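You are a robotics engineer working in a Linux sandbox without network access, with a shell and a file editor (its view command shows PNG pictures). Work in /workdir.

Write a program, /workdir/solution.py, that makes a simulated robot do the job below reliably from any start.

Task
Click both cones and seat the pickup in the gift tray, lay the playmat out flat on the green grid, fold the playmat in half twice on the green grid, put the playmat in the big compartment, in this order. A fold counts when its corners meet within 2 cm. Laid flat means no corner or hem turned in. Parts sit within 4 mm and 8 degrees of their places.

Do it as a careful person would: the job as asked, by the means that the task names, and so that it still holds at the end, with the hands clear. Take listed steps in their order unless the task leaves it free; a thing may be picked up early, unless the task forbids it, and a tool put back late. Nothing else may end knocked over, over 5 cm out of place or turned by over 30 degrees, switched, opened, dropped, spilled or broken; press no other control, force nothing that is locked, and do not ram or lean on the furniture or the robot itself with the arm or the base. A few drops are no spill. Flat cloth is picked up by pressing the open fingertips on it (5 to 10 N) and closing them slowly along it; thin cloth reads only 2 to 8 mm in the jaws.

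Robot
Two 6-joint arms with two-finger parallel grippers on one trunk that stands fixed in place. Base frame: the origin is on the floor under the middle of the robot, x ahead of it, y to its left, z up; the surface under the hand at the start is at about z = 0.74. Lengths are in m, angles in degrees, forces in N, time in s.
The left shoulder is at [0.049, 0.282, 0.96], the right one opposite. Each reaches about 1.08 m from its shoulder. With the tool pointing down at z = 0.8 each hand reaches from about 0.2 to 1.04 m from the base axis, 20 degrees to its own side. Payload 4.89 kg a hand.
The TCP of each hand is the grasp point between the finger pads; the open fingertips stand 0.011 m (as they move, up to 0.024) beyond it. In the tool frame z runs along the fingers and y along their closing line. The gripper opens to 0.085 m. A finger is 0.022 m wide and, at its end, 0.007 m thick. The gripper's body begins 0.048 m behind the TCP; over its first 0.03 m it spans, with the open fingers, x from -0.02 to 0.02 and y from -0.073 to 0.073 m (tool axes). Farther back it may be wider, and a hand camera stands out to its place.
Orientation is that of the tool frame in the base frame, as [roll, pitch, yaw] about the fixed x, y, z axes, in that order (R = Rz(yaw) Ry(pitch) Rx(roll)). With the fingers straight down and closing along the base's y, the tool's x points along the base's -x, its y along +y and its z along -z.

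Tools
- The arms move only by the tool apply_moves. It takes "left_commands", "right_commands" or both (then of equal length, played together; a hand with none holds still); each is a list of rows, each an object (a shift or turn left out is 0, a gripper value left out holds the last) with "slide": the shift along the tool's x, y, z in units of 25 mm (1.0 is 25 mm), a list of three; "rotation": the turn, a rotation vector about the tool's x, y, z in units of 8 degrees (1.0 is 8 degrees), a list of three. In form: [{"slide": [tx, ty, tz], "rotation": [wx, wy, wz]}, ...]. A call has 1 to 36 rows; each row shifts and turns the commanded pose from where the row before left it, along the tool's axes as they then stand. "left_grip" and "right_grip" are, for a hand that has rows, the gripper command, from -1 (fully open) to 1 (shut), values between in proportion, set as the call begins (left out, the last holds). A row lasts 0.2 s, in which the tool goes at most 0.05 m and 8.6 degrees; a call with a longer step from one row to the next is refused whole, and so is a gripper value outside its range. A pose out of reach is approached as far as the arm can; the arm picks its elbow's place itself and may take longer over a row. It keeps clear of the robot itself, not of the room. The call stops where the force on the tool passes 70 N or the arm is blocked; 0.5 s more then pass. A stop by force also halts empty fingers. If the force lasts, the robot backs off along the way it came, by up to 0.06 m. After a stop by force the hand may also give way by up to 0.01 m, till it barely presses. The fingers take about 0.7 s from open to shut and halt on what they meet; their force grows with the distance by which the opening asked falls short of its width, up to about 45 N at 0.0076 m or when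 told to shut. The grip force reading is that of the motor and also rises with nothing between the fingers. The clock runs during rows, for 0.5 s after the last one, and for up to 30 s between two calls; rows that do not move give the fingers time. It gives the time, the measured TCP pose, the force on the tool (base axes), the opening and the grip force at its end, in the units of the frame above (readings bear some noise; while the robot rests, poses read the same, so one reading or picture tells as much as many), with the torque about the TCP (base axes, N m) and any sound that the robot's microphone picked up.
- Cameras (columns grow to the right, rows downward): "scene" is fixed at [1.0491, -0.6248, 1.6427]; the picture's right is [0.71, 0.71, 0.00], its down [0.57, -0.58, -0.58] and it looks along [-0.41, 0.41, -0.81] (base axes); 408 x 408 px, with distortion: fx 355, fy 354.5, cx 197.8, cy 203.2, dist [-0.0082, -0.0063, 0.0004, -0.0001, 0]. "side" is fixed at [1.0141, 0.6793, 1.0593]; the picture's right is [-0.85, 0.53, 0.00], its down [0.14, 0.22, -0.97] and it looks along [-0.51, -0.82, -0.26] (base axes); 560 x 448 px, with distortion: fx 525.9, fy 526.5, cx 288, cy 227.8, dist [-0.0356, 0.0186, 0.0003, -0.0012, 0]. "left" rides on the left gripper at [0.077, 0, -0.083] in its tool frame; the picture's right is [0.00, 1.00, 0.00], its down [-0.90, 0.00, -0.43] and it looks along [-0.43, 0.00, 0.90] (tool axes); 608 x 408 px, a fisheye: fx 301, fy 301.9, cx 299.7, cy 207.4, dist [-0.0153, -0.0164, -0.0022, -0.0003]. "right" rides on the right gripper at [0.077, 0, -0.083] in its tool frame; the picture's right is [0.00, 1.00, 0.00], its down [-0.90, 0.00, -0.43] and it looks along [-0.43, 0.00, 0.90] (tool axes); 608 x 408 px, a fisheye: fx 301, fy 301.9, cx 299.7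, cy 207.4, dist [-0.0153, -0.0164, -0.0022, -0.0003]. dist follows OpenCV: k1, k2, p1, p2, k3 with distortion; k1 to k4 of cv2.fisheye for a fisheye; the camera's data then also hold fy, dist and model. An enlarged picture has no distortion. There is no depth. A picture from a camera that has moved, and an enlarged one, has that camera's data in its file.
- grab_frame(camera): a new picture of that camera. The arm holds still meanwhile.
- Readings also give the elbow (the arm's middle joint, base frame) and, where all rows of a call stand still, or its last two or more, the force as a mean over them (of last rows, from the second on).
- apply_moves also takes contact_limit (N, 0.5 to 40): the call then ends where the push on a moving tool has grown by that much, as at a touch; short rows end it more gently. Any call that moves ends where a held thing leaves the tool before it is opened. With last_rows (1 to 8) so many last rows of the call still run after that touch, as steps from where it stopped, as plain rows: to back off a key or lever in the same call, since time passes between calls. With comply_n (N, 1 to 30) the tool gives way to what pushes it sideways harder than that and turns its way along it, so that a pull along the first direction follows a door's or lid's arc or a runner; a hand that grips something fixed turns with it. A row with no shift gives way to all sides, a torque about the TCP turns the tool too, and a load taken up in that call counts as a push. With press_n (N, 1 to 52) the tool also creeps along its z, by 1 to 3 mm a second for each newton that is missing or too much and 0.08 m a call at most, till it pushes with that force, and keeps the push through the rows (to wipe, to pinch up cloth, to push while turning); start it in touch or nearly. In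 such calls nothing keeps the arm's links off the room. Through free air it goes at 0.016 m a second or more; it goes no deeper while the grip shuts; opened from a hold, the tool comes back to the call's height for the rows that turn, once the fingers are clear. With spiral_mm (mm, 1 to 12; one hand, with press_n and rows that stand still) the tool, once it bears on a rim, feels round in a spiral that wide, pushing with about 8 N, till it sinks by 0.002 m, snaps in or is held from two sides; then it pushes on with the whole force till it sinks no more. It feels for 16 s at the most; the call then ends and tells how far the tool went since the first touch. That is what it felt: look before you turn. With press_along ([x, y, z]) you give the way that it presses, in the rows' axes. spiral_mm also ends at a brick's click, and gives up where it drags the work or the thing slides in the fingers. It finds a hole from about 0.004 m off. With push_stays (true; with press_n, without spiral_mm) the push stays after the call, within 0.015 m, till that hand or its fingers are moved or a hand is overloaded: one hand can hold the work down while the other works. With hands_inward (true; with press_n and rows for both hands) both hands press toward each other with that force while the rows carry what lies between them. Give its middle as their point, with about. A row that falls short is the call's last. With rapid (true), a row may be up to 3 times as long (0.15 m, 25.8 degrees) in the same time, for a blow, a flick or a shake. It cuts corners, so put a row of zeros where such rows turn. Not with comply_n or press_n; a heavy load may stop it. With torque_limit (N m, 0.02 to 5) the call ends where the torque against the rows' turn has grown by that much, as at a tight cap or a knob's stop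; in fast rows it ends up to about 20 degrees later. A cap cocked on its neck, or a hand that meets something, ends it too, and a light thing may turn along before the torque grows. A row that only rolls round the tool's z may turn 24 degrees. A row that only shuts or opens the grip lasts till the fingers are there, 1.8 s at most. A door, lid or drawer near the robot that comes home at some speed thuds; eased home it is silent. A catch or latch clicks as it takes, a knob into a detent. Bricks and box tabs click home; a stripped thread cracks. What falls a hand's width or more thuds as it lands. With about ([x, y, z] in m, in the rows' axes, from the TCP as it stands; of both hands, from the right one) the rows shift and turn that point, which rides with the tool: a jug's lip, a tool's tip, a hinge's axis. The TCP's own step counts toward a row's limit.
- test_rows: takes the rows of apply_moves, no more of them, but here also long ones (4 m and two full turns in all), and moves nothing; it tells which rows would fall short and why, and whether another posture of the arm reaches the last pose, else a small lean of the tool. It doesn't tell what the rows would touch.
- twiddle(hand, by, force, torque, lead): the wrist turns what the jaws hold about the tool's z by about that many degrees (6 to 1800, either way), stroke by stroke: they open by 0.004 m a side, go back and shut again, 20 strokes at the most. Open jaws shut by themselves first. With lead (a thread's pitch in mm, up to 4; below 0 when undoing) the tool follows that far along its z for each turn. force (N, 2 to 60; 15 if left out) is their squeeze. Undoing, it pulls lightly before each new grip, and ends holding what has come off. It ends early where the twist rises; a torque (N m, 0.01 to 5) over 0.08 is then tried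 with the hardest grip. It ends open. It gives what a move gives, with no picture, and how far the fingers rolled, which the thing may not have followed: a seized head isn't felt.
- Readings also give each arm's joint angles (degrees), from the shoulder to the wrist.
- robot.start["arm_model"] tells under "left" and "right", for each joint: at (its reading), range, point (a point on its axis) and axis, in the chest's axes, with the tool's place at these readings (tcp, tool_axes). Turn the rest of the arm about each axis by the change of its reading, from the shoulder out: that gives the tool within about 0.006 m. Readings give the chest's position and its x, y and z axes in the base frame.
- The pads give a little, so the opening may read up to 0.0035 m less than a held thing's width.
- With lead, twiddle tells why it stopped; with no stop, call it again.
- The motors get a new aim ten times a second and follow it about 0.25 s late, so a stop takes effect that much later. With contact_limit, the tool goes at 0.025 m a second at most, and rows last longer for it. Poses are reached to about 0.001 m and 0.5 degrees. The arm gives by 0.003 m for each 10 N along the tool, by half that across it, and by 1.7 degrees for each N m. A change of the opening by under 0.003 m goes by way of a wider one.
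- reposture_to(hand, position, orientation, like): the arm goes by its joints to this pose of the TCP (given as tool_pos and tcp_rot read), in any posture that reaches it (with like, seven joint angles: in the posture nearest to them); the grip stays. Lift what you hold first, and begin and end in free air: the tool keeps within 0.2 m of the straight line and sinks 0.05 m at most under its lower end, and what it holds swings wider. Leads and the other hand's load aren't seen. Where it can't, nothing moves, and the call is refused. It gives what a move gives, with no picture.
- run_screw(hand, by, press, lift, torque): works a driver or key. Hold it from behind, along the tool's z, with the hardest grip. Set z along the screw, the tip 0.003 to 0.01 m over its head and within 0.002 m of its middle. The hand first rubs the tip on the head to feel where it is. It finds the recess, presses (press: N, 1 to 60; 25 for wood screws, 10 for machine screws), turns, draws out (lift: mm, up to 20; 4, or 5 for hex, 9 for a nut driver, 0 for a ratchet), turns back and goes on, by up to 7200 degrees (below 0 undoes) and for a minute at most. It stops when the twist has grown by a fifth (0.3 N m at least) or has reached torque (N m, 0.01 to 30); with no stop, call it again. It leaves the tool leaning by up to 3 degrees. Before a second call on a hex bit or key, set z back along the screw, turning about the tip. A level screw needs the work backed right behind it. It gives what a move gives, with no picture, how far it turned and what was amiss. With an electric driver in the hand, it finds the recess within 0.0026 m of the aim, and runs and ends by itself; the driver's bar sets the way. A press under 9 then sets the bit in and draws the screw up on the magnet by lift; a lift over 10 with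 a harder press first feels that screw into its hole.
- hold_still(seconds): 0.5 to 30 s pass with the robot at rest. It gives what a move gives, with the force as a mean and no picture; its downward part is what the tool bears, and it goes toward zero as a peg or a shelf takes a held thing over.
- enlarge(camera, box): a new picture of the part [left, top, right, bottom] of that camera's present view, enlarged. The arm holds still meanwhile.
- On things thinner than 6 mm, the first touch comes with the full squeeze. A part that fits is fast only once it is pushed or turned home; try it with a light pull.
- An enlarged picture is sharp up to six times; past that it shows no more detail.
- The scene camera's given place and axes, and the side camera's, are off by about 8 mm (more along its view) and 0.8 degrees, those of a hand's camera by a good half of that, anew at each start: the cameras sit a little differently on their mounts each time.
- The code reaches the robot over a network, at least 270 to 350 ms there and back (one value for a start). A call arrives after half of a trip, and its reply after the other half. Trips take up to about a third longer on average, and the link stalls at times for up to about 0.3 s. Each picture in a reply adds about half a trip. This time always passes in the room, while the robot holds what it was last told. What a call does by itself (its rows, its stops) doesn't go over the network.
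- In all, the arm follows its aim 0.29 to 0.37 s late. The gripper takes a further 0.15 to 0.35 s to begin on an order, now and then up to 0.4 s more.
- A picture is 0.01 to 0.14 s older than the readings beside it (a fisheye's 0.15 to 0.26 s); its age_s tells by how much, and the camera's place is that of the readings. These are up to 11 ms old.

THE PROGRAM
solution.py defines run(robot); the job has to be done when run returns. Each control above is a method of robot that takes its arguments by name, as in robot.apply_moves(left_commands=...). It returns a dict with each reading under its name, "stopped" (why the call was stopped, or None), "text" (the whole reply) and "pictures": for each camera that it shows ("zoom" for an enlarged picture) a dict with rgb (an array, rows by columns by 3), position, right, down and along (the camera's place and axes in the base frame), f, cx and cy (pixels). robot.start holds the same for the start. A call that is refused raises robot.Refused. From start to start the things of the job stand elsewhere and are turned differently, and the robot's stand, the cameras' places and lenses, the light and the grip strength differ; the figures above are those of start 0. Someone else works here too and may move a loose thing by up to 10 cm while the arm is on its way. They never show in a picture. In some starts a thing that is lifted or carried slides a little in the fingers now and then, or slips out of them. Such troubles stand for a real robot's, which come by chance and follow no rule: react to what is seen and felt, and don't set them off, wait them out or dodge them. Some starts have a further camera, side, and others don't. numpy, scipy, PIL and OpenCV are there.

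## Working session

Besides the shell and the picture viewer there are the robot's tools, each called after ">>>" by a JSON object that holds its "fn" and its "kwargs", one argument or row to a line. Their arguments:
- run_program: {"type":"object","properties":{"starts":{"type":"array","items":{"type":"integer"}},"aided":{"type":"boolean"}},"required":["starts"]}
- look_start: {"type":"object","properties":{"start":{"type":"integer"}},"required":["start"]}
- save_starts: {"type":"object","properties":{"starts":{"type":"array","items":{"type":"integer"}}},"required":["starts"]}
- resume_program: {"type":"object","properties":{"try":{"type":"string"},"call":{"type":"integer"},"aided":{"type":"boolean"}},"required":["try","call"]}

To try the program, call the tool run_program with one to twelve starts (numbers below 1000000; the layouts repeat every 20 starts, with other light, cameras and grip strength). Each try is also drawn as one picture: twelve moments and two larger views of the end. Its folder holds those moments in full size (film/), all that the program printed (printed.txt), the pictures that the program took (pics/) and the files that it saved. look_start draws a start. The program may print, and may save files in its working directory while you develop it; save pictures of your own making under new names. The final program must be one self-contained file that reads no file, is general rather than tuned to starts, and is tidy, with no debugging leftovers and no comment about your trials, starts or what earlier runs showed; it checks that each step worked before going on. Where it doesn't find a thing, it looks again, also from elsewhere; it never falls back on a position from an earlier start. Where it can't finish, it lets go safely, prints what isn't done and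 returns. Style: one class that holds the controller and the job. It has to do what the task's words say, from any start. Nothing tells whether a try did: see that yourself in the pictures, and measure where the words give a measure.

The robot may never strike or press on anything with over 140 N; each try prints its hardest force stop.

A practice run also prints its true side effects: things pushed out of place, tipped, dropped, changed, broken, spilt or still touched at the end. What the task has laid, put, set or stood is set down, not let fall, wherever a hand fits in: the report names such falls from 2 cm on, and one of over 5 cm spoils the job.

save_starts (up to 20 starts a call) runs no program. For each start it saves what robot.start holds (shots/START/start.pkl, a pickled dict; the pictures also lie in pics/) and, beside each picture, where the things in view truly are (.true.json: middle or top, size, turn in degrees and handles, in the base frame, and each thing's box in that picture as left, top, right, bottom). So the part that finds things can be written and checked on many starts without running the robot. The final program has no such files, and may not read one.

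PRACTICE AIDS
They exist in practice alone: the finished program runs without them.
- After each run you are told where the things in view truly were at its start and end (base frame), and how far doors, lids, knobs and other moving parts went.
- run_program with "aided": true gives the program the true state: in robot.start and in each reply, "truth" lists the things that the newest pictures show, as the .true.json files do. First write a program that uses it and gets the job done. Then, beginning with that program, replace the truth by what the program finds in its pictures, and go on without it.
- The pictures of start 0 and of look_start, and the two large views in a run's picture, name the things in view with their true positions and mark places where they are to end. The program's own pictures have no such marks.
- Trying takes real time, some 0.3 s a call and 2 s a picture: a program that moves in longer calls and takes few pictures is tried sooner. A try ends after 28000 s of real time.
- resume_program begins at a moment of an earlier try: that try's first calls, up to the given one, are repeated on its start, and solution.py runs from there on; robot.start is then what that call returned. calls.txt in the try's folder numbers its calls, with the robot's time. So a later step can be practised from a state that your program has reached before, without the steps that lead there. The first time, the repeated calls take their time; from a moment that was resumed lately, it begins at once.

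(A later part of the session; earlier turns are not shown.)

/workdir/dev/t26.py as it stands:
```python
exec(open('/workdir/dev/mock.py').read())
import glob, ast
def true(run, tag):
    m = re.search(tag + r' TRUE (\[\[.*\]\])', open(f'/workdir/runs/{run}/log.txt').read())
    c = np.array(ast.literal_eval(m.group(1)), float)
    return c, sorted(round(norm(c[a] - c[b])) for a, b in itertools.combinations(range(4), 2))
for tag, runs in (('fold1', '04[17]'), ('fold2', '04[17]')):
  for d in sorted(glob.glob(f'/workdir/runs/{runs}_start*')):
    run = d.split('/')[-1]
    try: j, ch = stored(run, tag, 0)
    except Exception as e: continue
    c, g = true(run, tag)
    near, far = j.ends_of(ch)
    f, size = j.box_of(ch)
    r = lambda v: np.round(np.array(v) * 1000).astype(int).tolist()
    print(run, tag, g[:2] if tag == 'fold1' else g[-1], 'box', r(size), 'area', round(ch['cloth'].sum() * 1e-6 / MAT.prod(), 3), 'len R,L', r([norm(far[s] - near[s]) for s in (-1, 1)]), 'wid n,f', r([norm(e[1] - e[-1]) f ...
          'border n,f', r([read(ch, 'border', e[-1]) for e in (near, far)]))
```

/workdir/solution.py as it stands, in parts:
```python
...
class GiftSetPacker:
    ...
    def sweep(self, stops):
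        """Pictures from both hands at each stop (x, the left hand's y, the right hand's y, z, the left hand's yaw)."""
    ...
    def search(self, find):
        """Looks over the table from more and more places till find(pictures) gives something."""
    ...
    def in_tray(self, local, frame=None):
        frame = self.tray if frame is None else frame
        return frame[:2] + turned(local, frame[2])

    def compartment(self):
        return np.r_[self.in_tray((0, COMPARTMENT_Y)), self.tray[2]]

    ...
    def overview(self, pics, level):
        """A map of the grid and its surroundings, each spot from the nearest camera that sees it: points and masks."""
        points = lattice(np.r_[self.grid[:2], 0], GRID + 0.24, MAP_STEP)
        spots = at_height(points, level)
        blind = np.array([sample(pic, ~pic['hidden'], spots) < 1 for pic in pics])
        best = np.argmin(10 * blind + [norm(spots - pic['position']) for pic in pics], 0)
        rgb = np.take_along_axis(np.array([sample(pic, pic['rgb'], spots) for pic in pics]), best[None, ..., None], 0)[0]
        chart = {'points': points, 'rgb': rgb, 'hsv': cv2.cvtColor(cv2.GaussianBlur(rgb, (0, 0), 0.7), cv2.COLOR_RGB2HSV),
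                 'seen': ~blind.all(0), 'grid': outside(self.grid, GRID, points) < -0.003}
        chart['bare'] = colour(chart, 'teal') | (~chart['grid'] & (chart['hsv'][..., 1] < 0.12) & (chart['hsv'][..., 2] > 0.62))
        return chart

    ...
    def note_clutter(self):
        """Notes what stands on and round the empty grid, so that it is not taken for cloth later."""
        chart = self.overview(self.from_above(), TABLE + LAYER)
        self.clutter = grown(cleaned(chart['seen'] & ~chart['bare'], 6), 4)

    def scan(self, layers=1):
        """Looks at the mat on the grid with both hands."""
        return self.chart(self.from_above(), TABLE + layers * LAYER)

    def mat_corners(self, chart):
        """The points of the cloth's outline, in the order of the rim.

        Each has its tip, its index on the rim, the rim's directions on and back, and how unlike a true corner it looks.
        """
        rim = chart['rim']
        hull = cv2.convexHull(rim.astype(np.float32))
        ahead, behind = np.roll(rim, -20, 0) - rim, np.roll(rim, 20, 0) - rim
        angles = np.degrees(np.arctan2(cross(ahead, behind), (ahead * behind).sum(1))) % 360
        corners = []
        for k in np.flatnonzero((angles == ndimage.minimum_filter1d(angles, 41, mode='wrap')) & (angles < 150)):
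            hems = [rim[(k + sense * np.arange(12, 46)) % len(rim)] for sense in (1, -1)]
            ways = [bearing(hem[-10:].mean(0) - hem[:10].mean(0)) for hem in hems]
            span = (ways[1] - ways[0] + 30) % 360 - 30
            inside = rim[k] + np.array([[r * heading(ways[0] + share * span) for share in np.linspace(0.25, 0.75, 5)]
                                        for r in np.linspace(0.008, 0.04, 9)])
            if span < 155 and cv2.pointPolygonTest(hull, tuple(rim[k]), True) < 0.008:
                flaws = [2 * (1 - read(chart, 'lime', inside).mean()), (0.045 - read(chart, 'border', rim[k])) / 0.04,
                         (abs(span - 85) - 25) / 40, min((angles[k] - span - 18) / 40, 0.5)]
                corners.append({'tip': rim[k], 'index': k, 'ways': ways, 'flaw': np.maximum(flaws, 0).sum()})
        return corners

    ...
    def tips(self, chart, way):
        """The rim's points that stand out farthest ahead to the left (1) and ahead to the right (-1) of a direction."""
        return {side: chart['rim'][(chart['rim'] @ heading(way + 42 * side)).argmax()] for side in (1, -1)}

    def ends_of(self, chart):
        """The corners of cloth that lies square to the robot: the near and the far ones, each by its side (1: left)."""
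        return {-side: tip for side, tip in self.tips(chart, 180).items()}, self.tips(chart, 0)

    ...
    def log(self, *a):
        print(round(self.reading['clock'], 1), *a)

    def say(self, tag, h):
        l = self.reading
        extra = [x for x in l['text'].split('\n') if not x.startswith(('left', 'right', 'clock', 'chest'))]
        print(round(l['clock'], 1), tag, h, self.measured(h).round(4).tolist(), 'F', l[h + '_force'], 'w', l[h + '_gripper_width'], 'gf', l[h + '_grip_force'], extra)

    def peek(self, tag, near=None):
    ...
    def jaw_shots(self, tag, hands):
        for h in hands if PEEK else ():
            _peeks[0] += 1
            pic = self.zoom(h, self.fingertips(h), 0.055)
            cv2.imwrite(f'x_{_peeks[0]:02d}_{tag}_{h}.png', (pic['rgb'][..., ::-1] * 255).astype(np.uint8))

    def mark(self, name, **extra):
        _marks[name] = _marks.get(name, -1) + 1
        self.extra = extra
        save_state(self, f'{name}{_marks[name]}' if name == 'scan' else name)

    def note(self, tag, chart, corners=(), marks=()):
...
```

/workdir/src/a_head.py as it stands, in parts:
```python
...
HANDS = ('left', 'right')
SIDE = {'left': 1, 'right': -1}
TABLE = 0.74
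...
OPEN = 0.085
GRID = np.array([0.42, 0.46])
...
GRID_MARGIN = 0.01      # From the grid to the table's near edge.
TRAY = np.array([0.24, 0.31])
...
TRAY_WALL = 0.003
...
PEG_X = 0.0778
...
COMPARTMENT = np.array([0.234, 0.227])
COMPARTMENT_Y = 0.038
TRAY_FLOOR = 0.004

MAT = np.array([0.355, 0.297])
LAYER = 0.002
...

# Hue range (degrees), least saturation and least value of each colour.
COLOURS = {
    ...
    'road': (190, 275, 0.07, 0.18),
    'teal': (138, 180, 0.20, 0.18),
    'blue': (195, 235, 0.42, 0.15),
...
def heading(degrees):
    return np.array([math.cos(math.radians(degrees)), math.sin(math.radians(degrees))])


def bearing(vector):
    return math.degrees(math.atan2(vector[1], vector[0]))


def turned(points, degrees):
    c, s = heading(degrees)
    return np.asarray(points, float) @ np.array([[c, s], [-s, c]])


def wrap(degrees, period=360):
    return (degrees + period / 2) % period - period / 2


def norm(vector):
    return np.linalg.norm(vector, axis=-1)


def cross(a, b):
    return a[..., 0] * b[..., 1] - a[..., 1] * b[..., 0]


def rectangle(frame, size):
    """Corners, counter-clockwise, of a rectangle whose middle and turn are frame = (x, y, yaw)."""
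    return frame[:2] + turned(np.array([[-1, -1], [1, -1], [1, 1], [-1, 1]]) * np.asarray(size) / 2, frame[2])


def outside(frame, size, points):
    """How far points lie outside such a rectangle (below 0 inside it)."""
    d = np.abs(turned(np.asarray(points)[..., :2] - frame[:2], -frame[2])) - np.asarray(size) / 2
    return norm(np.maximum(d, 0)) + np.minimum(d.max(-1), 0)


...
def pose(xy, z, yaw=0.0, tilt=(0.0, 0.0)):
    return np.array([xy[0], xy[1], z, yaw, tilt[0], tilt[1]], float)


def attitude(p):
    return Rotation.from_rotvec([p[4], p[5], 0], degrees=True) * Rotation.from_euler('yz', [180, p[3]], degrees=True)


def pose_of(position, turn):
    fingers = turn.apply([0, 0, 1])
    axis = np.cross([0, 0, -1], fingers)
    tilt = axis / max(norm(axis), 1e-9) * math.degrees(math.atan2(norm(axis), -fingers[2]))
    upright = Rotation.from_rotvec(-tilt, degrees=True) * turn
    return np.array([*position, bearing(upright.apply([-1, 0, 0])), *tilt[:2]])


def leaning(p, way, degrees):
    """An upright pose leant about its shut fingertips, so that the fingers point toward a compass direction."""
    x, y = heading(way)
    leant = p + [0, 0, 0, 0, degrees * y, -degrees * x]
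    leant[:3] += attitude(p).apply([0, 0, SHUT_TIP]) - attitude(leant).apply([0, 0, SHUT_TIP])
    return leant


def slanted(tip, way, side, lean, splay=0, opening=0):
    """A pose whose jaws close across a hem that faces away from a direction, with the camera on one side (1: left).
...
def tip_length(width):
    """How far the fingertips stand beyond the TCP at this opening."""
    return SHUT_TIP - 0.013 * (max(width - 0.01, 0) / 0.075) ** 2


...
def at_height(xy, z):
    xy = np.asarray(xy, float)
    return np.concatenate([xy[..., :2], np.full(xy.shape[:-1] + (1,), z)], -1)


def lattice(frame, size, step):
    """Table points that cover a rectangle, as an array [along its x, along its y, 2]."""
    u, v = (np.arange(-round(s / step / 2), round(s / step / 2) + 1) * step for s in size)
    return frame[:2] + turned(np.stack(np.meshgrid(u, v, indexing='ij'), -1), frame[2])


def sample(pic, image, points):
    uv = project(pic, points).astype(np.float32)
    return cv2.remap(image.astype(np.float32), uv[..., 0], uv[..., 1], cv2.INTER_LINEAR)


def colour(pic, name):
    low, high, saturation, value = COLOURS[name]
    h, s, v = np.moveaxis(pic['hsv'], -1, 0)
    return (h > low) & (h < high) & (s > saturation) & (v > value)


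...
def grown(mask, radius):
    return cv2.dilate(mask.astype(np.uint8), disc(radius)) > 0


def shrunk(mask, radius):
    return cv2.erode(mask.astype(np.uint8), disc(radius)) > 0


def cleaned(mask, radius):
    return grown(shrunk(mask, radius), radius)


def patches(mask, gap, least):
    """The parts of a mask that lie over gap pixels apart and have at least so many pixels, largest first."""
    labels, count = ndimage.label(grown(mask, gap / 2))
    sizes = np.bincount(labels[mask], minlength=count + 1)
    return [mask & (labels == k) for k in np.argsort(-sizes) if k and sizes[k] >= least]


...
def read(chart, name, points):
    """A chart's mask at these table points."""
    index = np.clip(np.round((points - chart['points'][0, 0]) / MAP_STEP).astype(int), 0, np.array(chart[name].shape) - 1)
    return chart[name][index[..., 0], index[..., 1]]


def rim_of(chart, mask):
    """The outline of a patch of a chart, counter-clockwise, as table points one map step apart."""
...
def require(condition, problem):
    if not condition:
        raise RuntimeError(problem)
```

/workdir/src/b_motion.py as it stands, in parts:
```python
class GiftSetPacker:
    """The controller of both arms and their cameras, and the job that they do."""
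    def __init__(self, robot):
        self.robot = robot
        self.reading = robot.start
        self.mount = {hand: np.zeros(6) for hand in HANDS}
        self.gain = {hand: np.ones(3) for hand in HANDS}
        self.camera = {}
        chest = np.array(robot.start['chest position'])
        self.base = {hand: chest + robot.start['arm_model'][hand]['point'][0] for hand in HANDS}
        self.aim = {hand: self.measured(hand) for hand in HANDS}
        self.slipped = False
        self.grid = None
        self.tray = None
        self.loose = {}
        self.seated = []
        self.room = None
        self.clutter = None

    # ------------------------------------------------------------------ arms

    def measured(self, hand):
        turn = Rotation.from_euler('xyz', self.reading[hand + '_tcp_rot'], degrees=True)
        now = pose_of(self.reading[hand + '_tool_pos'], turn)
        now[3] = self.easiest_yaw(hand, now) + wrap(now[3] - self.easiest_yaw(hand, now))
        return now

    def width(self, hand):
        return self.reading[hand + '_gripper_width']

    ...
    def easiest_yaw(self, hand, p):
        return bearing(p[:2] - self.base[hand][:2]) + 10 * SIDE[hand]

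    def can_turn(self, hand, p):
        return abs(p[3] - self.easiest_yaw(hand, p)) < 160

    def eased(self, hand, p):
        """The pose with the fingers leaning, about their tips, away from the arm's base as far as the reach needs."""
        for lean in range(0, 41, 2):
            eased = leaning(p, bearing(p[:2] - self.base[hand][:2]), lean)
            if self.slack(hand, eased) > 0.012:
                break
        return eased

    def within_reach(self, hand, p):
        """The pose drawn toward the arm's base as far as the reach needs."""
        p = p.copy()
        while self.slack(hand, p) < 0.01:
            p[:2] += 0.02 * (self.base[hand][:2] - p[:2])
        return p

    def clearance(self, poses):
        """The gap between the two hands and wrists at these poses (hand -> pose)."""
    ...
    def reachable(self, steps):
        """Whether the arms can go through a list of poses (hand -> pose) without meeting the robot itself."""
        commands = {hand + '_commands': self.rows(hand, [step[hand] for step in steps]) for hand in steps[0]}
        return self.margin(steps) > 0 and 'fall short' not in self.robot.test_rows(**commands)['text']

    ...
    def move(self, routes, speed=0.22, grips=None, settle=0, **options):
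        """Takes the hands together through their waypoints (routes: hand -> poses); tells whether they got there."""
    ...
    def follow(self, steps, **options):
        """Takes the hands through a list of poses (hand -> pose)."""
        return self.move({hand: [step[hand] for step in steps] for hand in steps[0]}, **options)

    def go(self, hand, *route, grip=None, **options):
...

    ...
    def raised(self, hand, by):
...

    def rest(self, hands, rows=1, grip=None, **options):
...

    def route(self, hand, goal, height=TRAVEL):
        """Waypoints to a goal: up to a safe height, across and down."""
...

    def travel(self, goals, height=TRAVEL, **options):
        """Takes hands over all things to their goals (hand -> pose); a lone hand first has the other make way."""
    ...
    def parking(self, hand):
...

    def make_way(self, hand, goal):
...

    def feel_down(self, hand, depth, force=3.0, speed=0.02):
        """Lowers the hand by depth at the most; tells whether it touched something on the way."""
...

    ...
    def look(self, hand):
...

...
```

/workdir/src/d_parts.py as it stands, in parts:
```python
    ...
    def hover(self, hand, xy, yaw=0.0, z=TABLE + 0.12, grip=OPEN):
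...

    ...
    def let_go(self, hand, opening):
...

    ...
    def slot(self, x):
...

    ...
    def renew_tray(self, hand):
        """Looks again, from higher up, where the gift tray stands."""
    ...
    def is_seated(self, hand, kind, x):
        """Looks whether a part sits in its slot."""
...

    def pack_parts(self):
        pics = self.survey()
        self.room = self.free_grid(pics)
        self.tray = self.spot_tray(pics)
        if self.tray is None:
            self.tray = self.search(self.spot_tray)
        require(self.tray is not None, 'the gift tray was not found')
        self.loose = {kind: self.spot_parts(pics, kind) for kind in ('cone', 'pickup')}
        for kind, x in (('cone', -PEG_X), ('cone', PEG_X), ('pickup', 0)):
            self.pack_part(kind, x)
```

View /tmp/m.png

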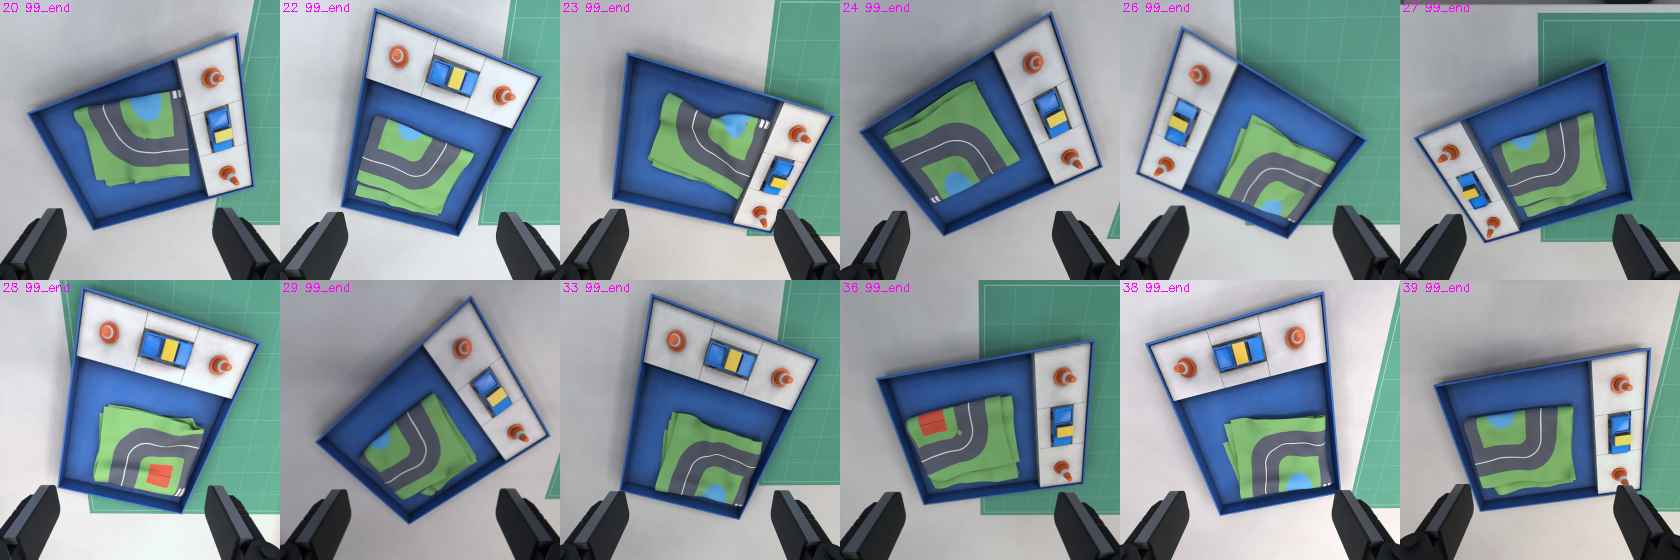

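```bash
cd /workdir; python3 dev/t26.py 2>&1 | cut -c1-170
```

```text
041_start20 fold1 [11, 13] box [316, 182] area 0.504 len R,L [304, 301] wid n,f [172, 177] border n,f [63, 64]
041_start22 fold1 [13, 14] box [315, 182] area 0.501 len R,L [306, 301] wid n,f [167, 178] border n,f [62, 65]
041_start23 fold1 [6, 34] box [300, 193] area 0.493 len R,L [285, 293] wid n,f [176, 189] border n,f [63, 54]
041_start24 fold1 [7, 8] box [313, 180] area 0.497 len R,L [300, 301] wid n,f [171, 176] border n,f [59, 66]
041_start26 fold1 [18, 21] box [312, 176] area 0.483 len R,L [297, 291] wid n,f [173, 158] border n,f [60, 66]
041_start27 fold1 [9, 13] box [316, 182] area 0.505 len R,L [306, 300] wid n,f [171, 178] border n,f [63, 66]
041_start28 fold1 [10, 11] box [313, 182] area 0.505 len R,L [305, 300] wid n,f [169, 177] border n,f [63, 63]
041_start29 fold1 [5, 18] box [305, 183] area 0.487 len R,L [294, 277] wid n,f [175, 170] border n,f [61, 59]
041_start33 fold1 [7, 9] box [314, 177] area 0.489 len R,L [295, 299] wid n,f [171, 173] border n,f [60, 61]
041_start36 fold1 [3, 12] box [315, 180] area 0.503 len R,L [299, 302] wid n,f [174, 176] border n,f [60, 66]
041_start38 fold1 [10, 17] box [317, 181] area 0.504 len R,L [306, 305] wid n,f [173, 160] border n,f [63, 65]
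041_start39 fold1 [17, 26] box [320, 182] area 0.507 len R,L [309, 303] wid n,f [159, 177] border n,f [61, 64]
047_start20 fold1 [4, 11] box [311, 181] area 0.5 len R,L [300, 300] wid n,f [172, 176] border n,f [61, 64]
047_start22 fold1 [5, 12] box [311, 182] area 0.49 len R,L [299, 297] wid n,f [171, 179] border n,f [60, 68]
047_start23 fold1 [3, 12] box [313, 183] area 0.501 len R,L [298, 300] wid n,f [174, 176] border n,f [61, 66]
047_start24 fold1 [2, 10] box [311, 182] area 0.497 len R,L [297, 296] wid n,f [174, 176] border n,f [60, 65]
047_start26 fold1 [3, 7] box [311, 184] area 0.503 len R,L [299, 296] wid n,f [176, 177] border n,f [61, 66]
047_start27 fold1 [4, 7] box [313, 186] area 0.505 len R,L [301, 295] wid n,f [174, 178] border n,f [63, 66]
047_start28 fold1 [14, 28] box [310, 180] area 0.483 len R,L [296, 290] wid n,f [176, 156] border n,f [68, 57]
047_start29 fold1 [3, 11] box [310, 183] area 0.5 len R,L [298, 297] wid n,f [174, 175] border n,f [60, 65]
047_start33 fold1 [5, 8] box [311, 182] area 0.498 len R,L [300, 297] wid n,f [171, 176] border n,f [61, 63]
047_start36 fold1 [7, 12] box [304, 186] area 0.497 len R,L [298, 290] wid n,f [171, 166] border n,f [61, 59]
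047_start38 fold1 [4, 10] box [312, 181] area 0.5 len R,L [299, 299] wid n,f [173, 176] border n,f [60, 66]
047_start39 fold1 [4, 6] box [311, 187] area 0.511 len R,L [298, 296] wid n,f [174, 181] border n,f [62, 66]
041_start20 fold2 55 box [189, 160] area 0.255 len R,L [152, 150] wid n,f [161, 175] border n,f [18, 63]
041_start22 fold2 177 box [257, 189] area 0.323 len R,L [140, 187] wid n,f [176, 208] border n,f [24, 63]
041_start23 fold2 132 box [221, 189] area 0.293 len R,L [171, 141] wid n,f [175, 174] border n,f [20, 45]
041_start24 fold2 45 box [200, 161] area 0.26 len R,L [145, 149] wid n,f [155, 181] border n,f [23, 64]
041_start26 fold2 43 box [194, 159] area 0.257 len R,L [150, 117] wid n,f [164, 191] border n,f [26, 63]
041_start27 fold2 57 box [178, 172] area 0.25 len R,L [162, 109] wid n,f [163, 159] border n,f [20, 63]
041_start28 fold2 252 box [270, 189] area 0.332 len R,L [151, 120] wid n,f [170, 263] border n,f [21, 61]
041_start29 fold2 69 box [197, 178] area 0.279 len R,L [136, 136] wid n,f [168, 163] border n,f [24, 59]
041_start33 fold2 64 box [188, 167] area 0.266 len R,L [146, 148] wid n,f [166, 177] border n,f [24, 61]
041_start36 fold2 48 box [208, 162] area 0.259 len R,L [137, 112] wid n,f [162, 206] border n,f [24, 59]
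041_start38 fold2 230 box [229, 228] area 0.319 len R,L [148, 141] wid n,f [174, 245] border n,f [23, 61]
041_start39 fold2 49 box [192, 170] area 0.267 len R,L [162, 140] wid n,f [157, 179] border n,f [25, 62]
047_start20 fold2 9 box [181, 160] area 0.256 len R,L [144, 153] wid n,f [176, 175] border n,f [25, 66]
047_start22 fold2 12 box [182, 161] area 0.265 len R,L [147, 154] wid n,f [175, 172] border n,f [25, 63]
047_start23 fold2 11 box [182, 159] area 0.262 len R,L [147, 153] wid n,f [177, 170] border n,f [24, 64]
047_start24 fold2 10 box [183, 158] area 0.262 len R,L [145, 150] wid n,f [176, 173] border n,f [24, 64]
047_start26 fold2 12 box [186, 157] area 0.268 len R,L [147, 150] wid n,f [177, 174] border n,f [24, 64]
047_start27 fold2 11 box [186, 162] area 0.272 len R,L [152, 151] wid n,f [177, 173] border n,f [23, 67]
047_start28 fold2 22 box [180, 158] area 0.25 len R,L [150, 144] wid n,f [174, 164] border n,f [29, 65]
047_start29 fold2 16 box [182, 158] area 0.259 len R,L [146, 149] wid n,f [176, 168] border n,f [24, 64]
047_start33 fold2 10 box [182, 156] area 0.259 len R,L [149, 147] wid n,f [176, 172] border n,f [24, 66]
047_start36 fold2 27 box [182, 165] area 0.259 len R,L [153, 142] wid n,f [174, 167] border n,f [41, 67]
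047_start38 fold2 10 box [181, 159] area 0.26 len R,L [149, 151] wid n,f [175, 172] border n,f [24, 68]
047_start39 fold2 10 box [187, 158] area 0.266 len R,L [147, 149] wid n,f [178, 177] border n,f [26, 66]
```

```bash
cd /workdir; cp src/a_head.py dev/a_head_047.txt; python3 - <<'EOF'
import re
p='src/a_head.py'; s=open(p).read()
old=s[s.index("MAT = np.array([0.355"):s.index("# Hue range")]
new='''SLOTS = (('cone', -PEG_X), ('cone', PEG_X), ('pickup', 0))

MAT = np.array([0.355, 0.297])
FLAT = np.array([0.361, 0.304])     # How large the mat shows from above: flat, folded once and folded twice.
DOUBLED = np.array([0.298, 0.174])
QUARTERED = np.array([0.149, 0.174])
LAYER = 0.002
MAP_STEP = 0.001

SHUT_TIP = 0.024
PINCH = 0.044           # Opening with which cloth is pinched up.
PINCH_DEPTH = 0.04      # From the hem to the middle of the pinch.
PINCH_INSET = 0.024     # From a corner along the hem to the middle of the pinch.
HEM_PULL = 0.04         # How far a laid hem is brushed outward.
HANG = 0.385            # Height from which the mat hangs free.
OVERHANG = {2: 0.02, 4: 0.023}      # How far so many layers jut over the table's edge to be clamped.
CLAMP_OFFSET = 0.015    # From the middle of the folded mat's hems toward its corners, where it is carried.

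'''
s=s.replace("\n"+old, new)
s=s.replace("    'teal': (138,", "    'pond': (170, 222, 0.25, 0.55),\n    'teal': (138,")
s=s.replace("        self.clutter = None\n", "        self.clutter = None\n        self.lays = 0\n")
open(p,'w').write(s)

p='src/d_parts.py'; s=open(p).read()
s=s.replace("    def pack_parts(self):\n", '    def pack_parts(self):\n        """Finds the things of the job, clicks both cones onto their pegs and seats the pickup."""\n')
s=s.replace("for kind, x in (('cone', -PEG_X), ('cone', PEG_X), ('pickup', 0)):", "for kind, x in SLOTS:")
open(p,'w').write(s)

p='src/b_motion.py'; s=open(p).read()
open('dev/b_motion_047.txt','w').write(s)
EOF
cat > src/e_matview.py <<'EOF'

    # ------------------------------------------------------ seeing the playmat

    def overview(self, pics, level):
        """A map of the grid and its surroundings, each spot from the nearest camera that sees it: points and masks."""
        points = lattice(np.r_[self.grid[:2], 0], GRID + 0.24, MAP_STEP)
        spots = at_height(points, level)
        blind = np.array([sample(pic, ~pic['hidden'], spots) < 1 for pic in pics])
        best = np.argmin(10 * blind + [norm(spots - pic['position']) for pic in pics], 0)
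        rgb = np.take_along_axis(np.array([sample(pic, pic['rgb'], spots) for pic in pics]), best[None, ..., None], 0)[0]
        chart = {'points': points, 'rgb': rgb, 'hsv': cv2.cvtColor(cv2.GaussianBlur(rgb, (0, 0), 0.7), cv2.COLOR_RGB2HSV),
                 'seen': ~blind.all(0), 'grid': outside(self.grid, GRID, points) < -0.003}
        chart['bare'] = colour(chart, 'teal') | (~chart['grid'] & (chart['hsv'][..., 1] < 0.12) & (chart['hsv'][..., 2] > 0.62))
        return chart

    def chart(self, pics, level):
        """Such a map with the cloth, its rim, the width of its green border and its printed pond; None if it doesn't show."""
        chart = self.overview(pics, level)
        lime = cleaned(colour(chart, 'lime') & chart['seen'], 1)
        new = chart['seen'] & ~chart['bare'] & ~self.clutter
        road = cleaned(new & colour(chart, 'road') & (chart['hsv'][..., 1] < 0.35) & (chart['hsv'][..., 2] > 0.3), 2)
        cloth = lime | cleaned(chart['grid'] & new, 3) | (road & grown(lime, 55))
        found = [patch for patch in patches(~cleaned(~cloth, 2), 1, 4000) if (patch & lime).sum() > 1500]
        if not found:
            return None
        cloth = ndimage.binary_fill_holes(found[0])
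        border = ndimage.distance_transform_edt(~(shrunk(cloth, 3) & ~grown(lime, 3))) * MAP_STEP - 0.003
        ponds = patches(cleaned(cloth & colour(chart, 'pond'), 3), 2, 100)
        return dict(chart, cloth=cloth, lime=lime & cloth, rim=rim_of(chart, cloth), border=border,
                    pond=chart['points'][ponds[0]].mean(0) if ponds else None)

    def from_above(self):
        x, y = self.grid[:2]
        return self.sweep([(x - 0.06, y + 0.13, y - 0.13, TABLE + 0.33, 0)])

    def note_clutter(self):
        """Notes what stands on and round the empty grid, so that it is not taken for cloth later."""
        chart = self.overview(self.from_above(), TABLE + LAYER)
        self.clutter = grown(cleaned(chart['seen'] & ~chart['bare'], 6), 4)

    def scan(self, layers=1):
        """Looks at the mat on the grid with both hands."""
        chart = self.chart(self.from_above(), TABLE + layers * LAYER)
        self.note('scan', chart, layers)
        return chart

    def mat_corners(self, chart):
        """The points of the cloth's outline, in the order of the rim.

        Each has its tip, its index on the rim, the rim's directions on and back, and how unlike a true corner it looks.
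        """
        rim = chart['rim']
        hull = cv2.convexHull(rim.astype(np.float32))
        ahead, behind = np.roll(rim, -20, 0) - rim, np.roll(rim, 20, 0) - rim
        angles = np.degrees(np.arctan2(cross(ahead, behind), (ahead * behind).sum(1))) % 360
        corners = []
        for k in np.flatnonzero((angles == ndimage.minimum_filter1d(angles, 41, mode='wrap')) & (angles < 150)):
            hems = [rim[(k + sense * np.arange(12, 46)) % len(rim)] for sense in (1, -1)]
            ways = [bearing(hem[-10:].mean(0) - hem[:10].mean(0)) for hem in hems]
            span = (ways[1] - ways[0] + 30) % 360 - 30
            inside = rim[k] + np.array([[r * heading(ways[0] + share * span) for share in np.linspace(0.25, 0.75, 5)]
                                        for r in np.linspace(0.008, 0.04, 9)])
            if span < 155 and cv2.pointPolygonTest(hull, tuple(rim[k]), True) < 0.008:
                flaws = [2 * (1 - read(chart, 'lime', inside).mean()), (0.045 - read(chart, 'border', rim[k])) / 0.04,
                         (abs(span - 85) - 25) / 40, min((angles[k] - span - 18) / 40, 0.5)]
                corners.append({'tip': rim[k], 'index': k, 'ways': ways, 'flaw': np.maximum(flaws, 0).sum()})
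        return corners

    def mat_hems(self, chart):
        """Pairs of corners (side -> corner), each with how unlike the whole, straight hem far from the pond it looks."""
        rim, hems = chart['rim'], []
        for first, second in itertools.permutations(self.mat_corners(chart), 2):
            between = rim[(first['index'] + np.arange((second['index'] - first['index']) % len(rim))) % len(rim)]
            line = second['tip'] - first['tip']
            if 0.11 < norm(line) < MAT[0] + 0.03 and len(between) < 0.55 * len(rim):
                bulge = cross(between - first['tip'], line) / norm(line)
                by_pond = chart['pond'] is not None and cross(line, chart['pond'] - first['tip']) / norm(line) < 0.19
                flaws = [(bulge.max() - 0.015) / 0.03, (-bulge.min() - 0.04) / 0.04, (0.2 - norm(line)) / 0.15,
                         2 * (0.85 - (read(chart, 'border', between) > 0.008).mean()), 0.3 * (norm(line) > MAT.mean()), 0.8 * by_pond]
                hems.append((first['flaw'] + second['flaw'] + np.maximum(flaws, 0).sum(), {-1: first, 1: second}))
        return hems

    def box_of(self, chart):
        """Middle, turn and size of the least rectangle round the cloth; its x points away from the pond, else along its length."""
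        middle, size, yaw = cv2.minAreaRect(chart['points'][chart['cloth']].astype(np.float32))
        away = yaw + 90 * (size[0] < size[1]) if chart['pond'] is None else bearing(middle - chart['pond'])
        yaw = wrap(away + wrap(yaw - away, 90))
        return np.array([*middle, yaw]), np.ptp(turned(chart['rim'], -yaw), axis=0)

    def tips(self, chart, way):
        """The rim's points that stand out farthest ahead to the left (1) and ahead to the right (-1) of a direction."""
        return {side: chart['rim'][(chart['rim'] @ heading(way + 42 * side)).argmax()] for side in (1, -1)}

    def four_tips(self, chart):
        """The corners of the open mat, counter-clockwise as those of its rectangle."""
        way = self.box_of(chart)[0][2]
        ahead, behind = self.tips(chart, way), self.tips(chart, way + 180)
        return np.array([behind[1], ahead[-1], ahead[1], behind[-1]])

    def ends_of(self, chart):
        """The corners of cloth that lies square to the robot: the near and the far ones, each by its side (1: left)."""
        return {-side: tip for side, tip in self.tips(chart, 180).items()}, self.tips(chart, 0)

    def shows(self, chart, area, leeway, corner, hem):
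        """Whether this share of the mat shows, within leeway of its size, with so much green border at all corners and hems."""
        return (chart['cloth'].sum() * MAP_STEP ** 2 > area * MAT.prod() and np.abs(self.box_of(chart)[1] - FLAT).max() < leeway
                and read(chart, 'border', self.four_tips(chart)).min() > corner and read(chart, 'border', chart['rim']).min() > hem)

    def lies_open(self, chart):
        """Whether the mat lies face up as a whole, so that drawing its corners out will make it flat."""
        return self.shows(chart, 0.76, 0.06, 0.03, 0.003) or self.shows(chart, 0.87, 0.045, 0.03, -1)

    def lies_flat(self, chart):
        """Whether the mat lies on the grid at its full size, with no corner or hem turned in."""
        return self.shows(chart, 0.92, 0.02, 0.047, 0.007) and outside(self.grid, GRID, chart['rim']).max() < 0.008

    def lies_folded(self, chart, size, border):
        """Whether the mat lies square at this size, and no layer sticks out at its near and far right corners beyond these borders."""
        if chart is None:
            return False
        near, far = self.ends_of(chart)
        sides = np.array([[norm(far[side] - near[side]), norm(end[1] - end[-1])] for side, end in ((1, near), (-1, far))])
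        borders = read(chart, 'border', np.array([near[-1], far[-1]]))
        self.log('folded', sides.round(3).tolist(), borders.round(3), np.sort(self.box_of(chart)[1]).round(3))
        return np.abs(sides - size).max() < 0.0125 and (borders < border).all()
EOF
cat > src/f_mat.py <<'EOF'

    # ---------------------------------------------------- handling the playmat
    #
    # Two hands share a hem: the direction way points outward from it, and grips gives for each hand its side
    # (1 is to the left of that direction) and its yaw from that direction.

    def fingertips(self, hand):
        now = self.measured(hand)
        return now[:3] + attitude(now).apply([0, 0, SHUT_TIP])

    def above(self, poses, gap):
        """Poses that have the shut fingertips on the table, raised till the fingers' lowest edge is at this height."""
        return {hand: p + [0, 0, gap + 0.011 * math.sin(math.radians(norm(p[4:]))), 0, 0, 0] for hand, p in poses.items()}

    def descend(self, poses, gap, opening):
        """Brings the hands over such poses and down till the fingertips are at this height; tells whether they got there."""
        gap += tip_length(opening) - SHUT_TIP
        routes = {hand: self.route(hand, p, TABLE + 0.1) for hand, p in self.above(poses, gap + 0.029).items()}
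        return (self.move(routes, grips=dict.fromkeys(poses, opening), speed=0.18, settle=2)
                and self.follow([self.above(poses, gap)], speed=0.06))

    def lift_off(self, hands, by=0.06, speed=0.12):
        self.move({hand: [self.raised(hand, by)] for hand in hands}, speed=speed)

    def pinch(self, goals, force=7, opening=PINCH, level=LAYER):
        """Presses the open fingertips on the cloth at these poses (hand -> pose) and shuts them; tells whether all hold it."""
        if not self.descend(goals, level + 0.001, opening):
            self.log('pinch blocked', self.reading['stopped'])
            return False
        self.rest(goals, 2, press_n=force)
        self.rest(goals, grip=0.007, press_n=force)
        self.rest(goals, grip=0)
        self.lift_off(goals, 0.01, 0.05)
        for hand in goals: self.say('pinched', hand)
        return self.holds(goals)

    def holds(self, hands):
        return all(0.0012 < self.width(hand) < 0.025 for hand in hands)

    def release(self, hands, opening=PINCH):
        self.rest(hands, grip=opening)
        self.lift_off(hands, 0.07, 0.15)

    def carry(self, steps, speed, **options):
        """Takes cloth through these poses, and goes on after it has shifted in the jaws; tells whether it got there, still held."""
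        for _ in range(3):
            arrived = self.follow(steps, speed=speed, **options)
            if arrived or not self.slipped or not self.holds(steps[0]):
                break
            steps = steps[np.argmin([sum(norm(p[:3] - self.aim[hand][:3]) for hand, p in step.items()) for step in steps]):]
        return arrived and self.holds(steps[0])

    def abreast(self, grips, middle, way, half, splay=0):
        """Poses with the fingertips on the table, on a line across a direction; with a splay the fingers point inward."""
        return {hand: leaning(pose(middle + side * half * heading(way + 90), TABLE + SHUT_TIP, way + yaw), way - 90 * side, splay)
                for hand, (side, yaw) in grips.items()}

    def lifted(self, poses, height, way=0, shift=0, lean=0):
        """Such poses raised, shifted in a direction with the fingers pointing back by lean, and eased into reach."""
        return {hand: self.eased(hand, leaning(p + np.r_[shift * heading(way), height, 0, 0, 0], way + 180, lean))
                for hand, p in poses.items()}

    def swinging(self, grips, middles, ways, half, height, splay=0):
        """Poses that take hanging cloth from one place and direction to another."""
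        count = 2 + int(abs(ways[1] - ways[0]) / 20)
        return [self.lifted(self.abreast(grips, middle, way, half, splay), height)
                for middle, way in zip(np.linspace(*middles, count), np.linspace(*ways, count))]

    def laying(self, ends, way, length, drag):
        """Poses along which cloth that hangs by this length lands foot first and is drawn out flat toward the poses ends."""
        return [self.lifted(ends, share * length, way, -run * (length + drag))
                for share, run in ((1.1, 1), (0.97, 0.92), (0.7, 0.55), (0.4, 0.23))]

    def press(self, steps):
        """Brings the nearly shut fingertips down along these poses, presses the cloth flat and lifts them off."""
        self.follow(steps, speed=0.07, grips=dict.fromkeys(steps[0], 0.006))
        self.rest(steps[0], 2, press_n=5)
        self.lift_off(steps[0])

    def stroke_choices(self, strokes):
        """Pairs of poses in which the shut fingertips may begin and end two strokes, each (from, to)."""
        strokes = sorted(strokes, key=lambda stroke: -stroke[0][1])
        for splay, order in itertools.product((0, 10, 20, 30), (strokes, strokes[::-1])):
            if order[0][0][1] < order[1][0][1] - 0.06:
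                continue
            choices = []
            for hand, stroke, other in zip(HANDS, order, order[::-1]):
                inward, easiest = bearing(other[0] - stroke[0]), self.easiest_yaw(hand, stroke[0])
                yaw = easiest + wrap(inward + 90 - easiest, 180)
                choices.append([[self.eased(hand, leaning(pose(xy, TABLE + SHUT_TIP, yaw + turn), inward, splay)) for xy in stroke]
                                for turn in (0, math.copysign(180, easiest - yaw))])
            for left, right in itertools.product(*choices):
                steps = [{'left': a, 'right': b} for a, b in zip(left, right)]
                if self.margin(steps) > 0.008:
                    yield steps

    def rub(self, strokes, force, layers=1):
        """Presses the shut fingertips of both hands on the cloth and draws them along two strokes; tells whether they could."""
        choices = itertools.islice(self.stroke_choices(strokes), 16)
        steps = next((steps for steps in choices if self.reachable([self.above(steps[0], 0.03), *steps])), None)
        self.log('rub', np.round(strokes, 3).tolist(), steps and {hand: p[3:].round() for hand, p in steps[0].items()})
        if steps is None:
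            return False
        down = self.descend(steps[0], layers * LAYER + 0.002, 0.003)
        if down:
            self.rest(HANDS, 2, press_n=force)
            self.move({hand: [self.aim[hand] + steps[1][hand] - steps[0][hand]] for hand in HANDS}, speed=0.04, press_n=force, settle=1)
            for hand in HANDS: self.say('rubbed', hand)
        self.lift_off(HANDS)
        return down

    def grip_choices(self, stops, half):
        """The ways for two hands to share a hem, their jaws closing across it, that the wrists can take through stops."""
        for side, left, right in itertools.product((1, -1), *[range(-450, 451, 180)] * 2):
            grips = {'left': (side, left), 'right': (-side, right)}
            if all(self.can_turn(hand, pose(middle + s * half * heading(way + 90), 0, way + turn))
                   for middle, way in stops for hand, (s, turn) in grips.items()):
                yield grips

    def lay_down(self, way):
        """Lays whatever cloth hangs from the hands on the grid, drawn out in this direction, and lets go."""
        self.log('LAY DOWN', self.reading['stopped'], [self.width(hand) for hand in HANDS])
        holding = [hand for hand in HANDS if self.holds([hand])]
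        height = max([self.aim[hand][2] - TABLE - SHUT_TIP for hand in holding], default=0)
        if height > 0.03:
            for hand in set(HANDS) - set(holding):
                self.go(hand, *self.route(hand, self.parking(hand)), grip=PINCH)
            middle = np.mean([self.aim[hand][:2] for hand in holding], 0)
            shift = self.grid[:2] + (-0.02, -0.03) + min(height / 2, 0.15) * heading(way) - middle
            ends = {hand: pose(self.aim[hand][:2] + shift, TABLE + SHUT_TIP, self.aim[hand][3]) for hand in holding}
            self.carry(self.laying(ends, way, height / 1.1, 0) + [self.lifted(ends, 0.012)], 0.15)
        self.release(HANDS)

    # -------------------------------------- getting the playmat onto the grid

    def spot_heap(self, pics):
        """Middle and turn of the heaped mat, and whether all of it was in view; None if it doesn't show."""
        points = lattice(np.array([0.75, 0, 0]), (0.9, 1.6), 0.003)
        spots = at_height(points, TABLE + 0.022)
        sightings = []
        for pic in pics:
            green = colour(pic, 'lime') & (pic['hsv'][..., 1] > 0.25) & ~pic['hidden']
            for patch in patches(cleaned(sample(pic, green, spots) > 0.5, 1), 16, 400)[:1]:
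                middle, _, yaw = cv2.minAreaRect(points[patch].astype(np.float32))
                whole = not (sample(pic, ~pic['hidden'], spots) < 1)[grown(patch, 2)].any()
                sightings.append((patch.sum(), np.array([*middle, wrap(yaw, 90)]), whole))
        return max(sightings, key=lambda sighting: sighting[0])[1:] if sightings else None

    def nearer_hand(self, xy):
        return min(HANDS, key=lambda hand: norm(xy[:2] - self.base[hand][:2]))

    def find_heap(self):
        """Looks for the heaped mat and then at it from straight above; gives its middle and turn."""
        seen = self.search(self.spot_heap)
        for height in (0.24, 0.3, 0.34):
            require(seen, 'the playmat was not found')
            hand = self.nearer_hand(seen[0])
            self.travel({hand: self.within_reach(hand, pose(seen[0][:2] - [0.02, 0], TABLE + height))}, settle=1, grips={hand: OPEN})
            seen = self.spot_heap([self.look(hand)]) or self.search(self.spot_heap)
            if seen and seen[1]:
                break
        require(seen, 'the playmat was not found')
        self.log('heap', seen)
        return seen[0]

    def fetch_mat(self):
        """Takes the heaped mat by a fold on the side that faces the grid, and draws it onto the grid."""
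        for _ in range(3):
            heap, hand = self.find_heap() - [0, 0, 3], 'left'
            at, yaw = heap[:2] + turned((0, -0.066), heap[2]), heap[2] + 90
            self.travel({hand: self.eased(hand, pose(at, TABLE + 0.09, yaw))}, TABLE + 0.09, grips={hand: 0.05}, settle=1)
            self.go(hand, self.eased(hand, pose(at, TABLE + 0.045, yaw)), speed=0.1)
            self.rest([hand], grip=0.001)
            self.say('heap', hand)
            if self.holds([hand]):
                self.tow(hand, heap[2] - 90)
                return
            self.release([hand])

    def tow(self, hand, way):
        """Draws the mat that one hand holds over the grid toward the robot, so that its far end trails out open."""
        x, y = self.grid[:2] - (0, 0.04)
        at, yaw, turn = self.aim[hand][:2], self.aim[hand][3], wrap(180 - way)
        stops = [(at, 0.06, 0), (at + 0.08 * heading(way), 0.08, 0), ((x + 0.14, y + 0.07), 0.08, 0.3), ((x + 0.04, y + 0.01), 0.08, 0.65),
                 ((x - 0.07, y), 0.068, 0.95), ((x - 0.16, y), 0.04, 1), ((x - 0.175, y), 0.02, 1)]
        self.carry([{hand: self.eased(hand, pose(xy, TABLE + SHUT_TIP + height, yaw + share * turn))} for xy, height, share in stops], 0.15)
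        self.say('towed', hand)
        self.release([hand], 0.06)

    def retrieve(self):
        """Pinches the mat wherever it lies, lifts it and lays it on the grid."""
        at = self.find_heap()[:2]
        hand = self.nearer_hand(at)
        goal = {hand: self.eased(hand, pose(at, TABLE + SHUT_TIP))}
        self.make_way(hand, goal[hand])
        if self.pinch(goal, level=0.03):
            self.carry([{hand: self.within_reach(hand, self.raised(hand, 0.3))}], 0.15)
        self.lay_down(180)

    # ------------------------------------------------ laying the playmat flat

    def bed(self, way):
        """Where the middle of the open mat is to lie when its length runs in this direction."""
        return self.grid[:2] + ((-0.025, -0.035) if abs(wrap(way, 180)) < 45 else (-0.035, -0.04))

    def table_edge(self):
        return self.grid[0] - GRID[0] / 2 - GRID_MARGIN

    def unrolling(self, grips, way, half, length):
        """Poses that lay the hanging mat out in this direction; away from the robot, it is drawn up over the table's edge."""
        last = self.bed(way + 90 * (length < MAT.mean())) + (length / 2 - PINCH_DEPTH - HEM_PULL) * heading(way)
        ends, hang = self.abreast(grips, last, way, half, 14 * (half < 0.085)), length - PINCH_DEPTH - 0.01
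        steps = self.laying(ends, way, hang, 0.03)
        if abs(wrap(way)) < 10:
            steps[:3] = [self.lifted(ends, hang + rise, way, self.table_edge() - last[0] + run)
                         for rise, run in ((0.04, -0.065), (-0.13, -0.065), (-0.12, 0.03), (-0.1, 0.13), (-0.14, 0.23))]
        return steps + [self.lifted(ends, height, way, 0, lean) for height, lean in ((0.032, -25), (0.008, -25), (0.004, 0))]

    def plan_spread(self, chart):
        """The best way to take the mat near two corners of one hem and lay it out; None if there is none."""
        choices = []
        for flaw, pair in self.mat_hems(chart):
            way = bearing(pair[1]['tip'] - pair[-1]['tip']) - 90
            outs, points = {}, {}
            for side, corner in pair.items():
                outs[side] = way + np.clip(wrap(corner['ways'][side > 0] + 90 * side - way), -35, 35)
                slant = np.clip(side * wrap(corner['ways'][side < 0] - outs[side] - 180), -10, 25)
                inset = PINCH_INSET + PINCH_DEPTH * math.tan(math.radians(slant))
                points[side] = corner['tip'] - PINCH_DEPTH * heading(outs[side]) - side * inset * heading(outs[side] + 90)
            choices += [(flaw + abs(turn) / 200 + 0.8 * (abs(wrap(way + turn)) > 45), pair, points, outs, way, way + turn)
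                        for turn in wrap(np.array([0, 90, -90, 180]) - way) if abs(turn) < 125]
        for flaw, pair, points, outs, way, final in sorted(choices, key=lambda choice: choice[0])[:16]:
            plans = list(self.spread_choices(points, outs, way, final))
            if plans:
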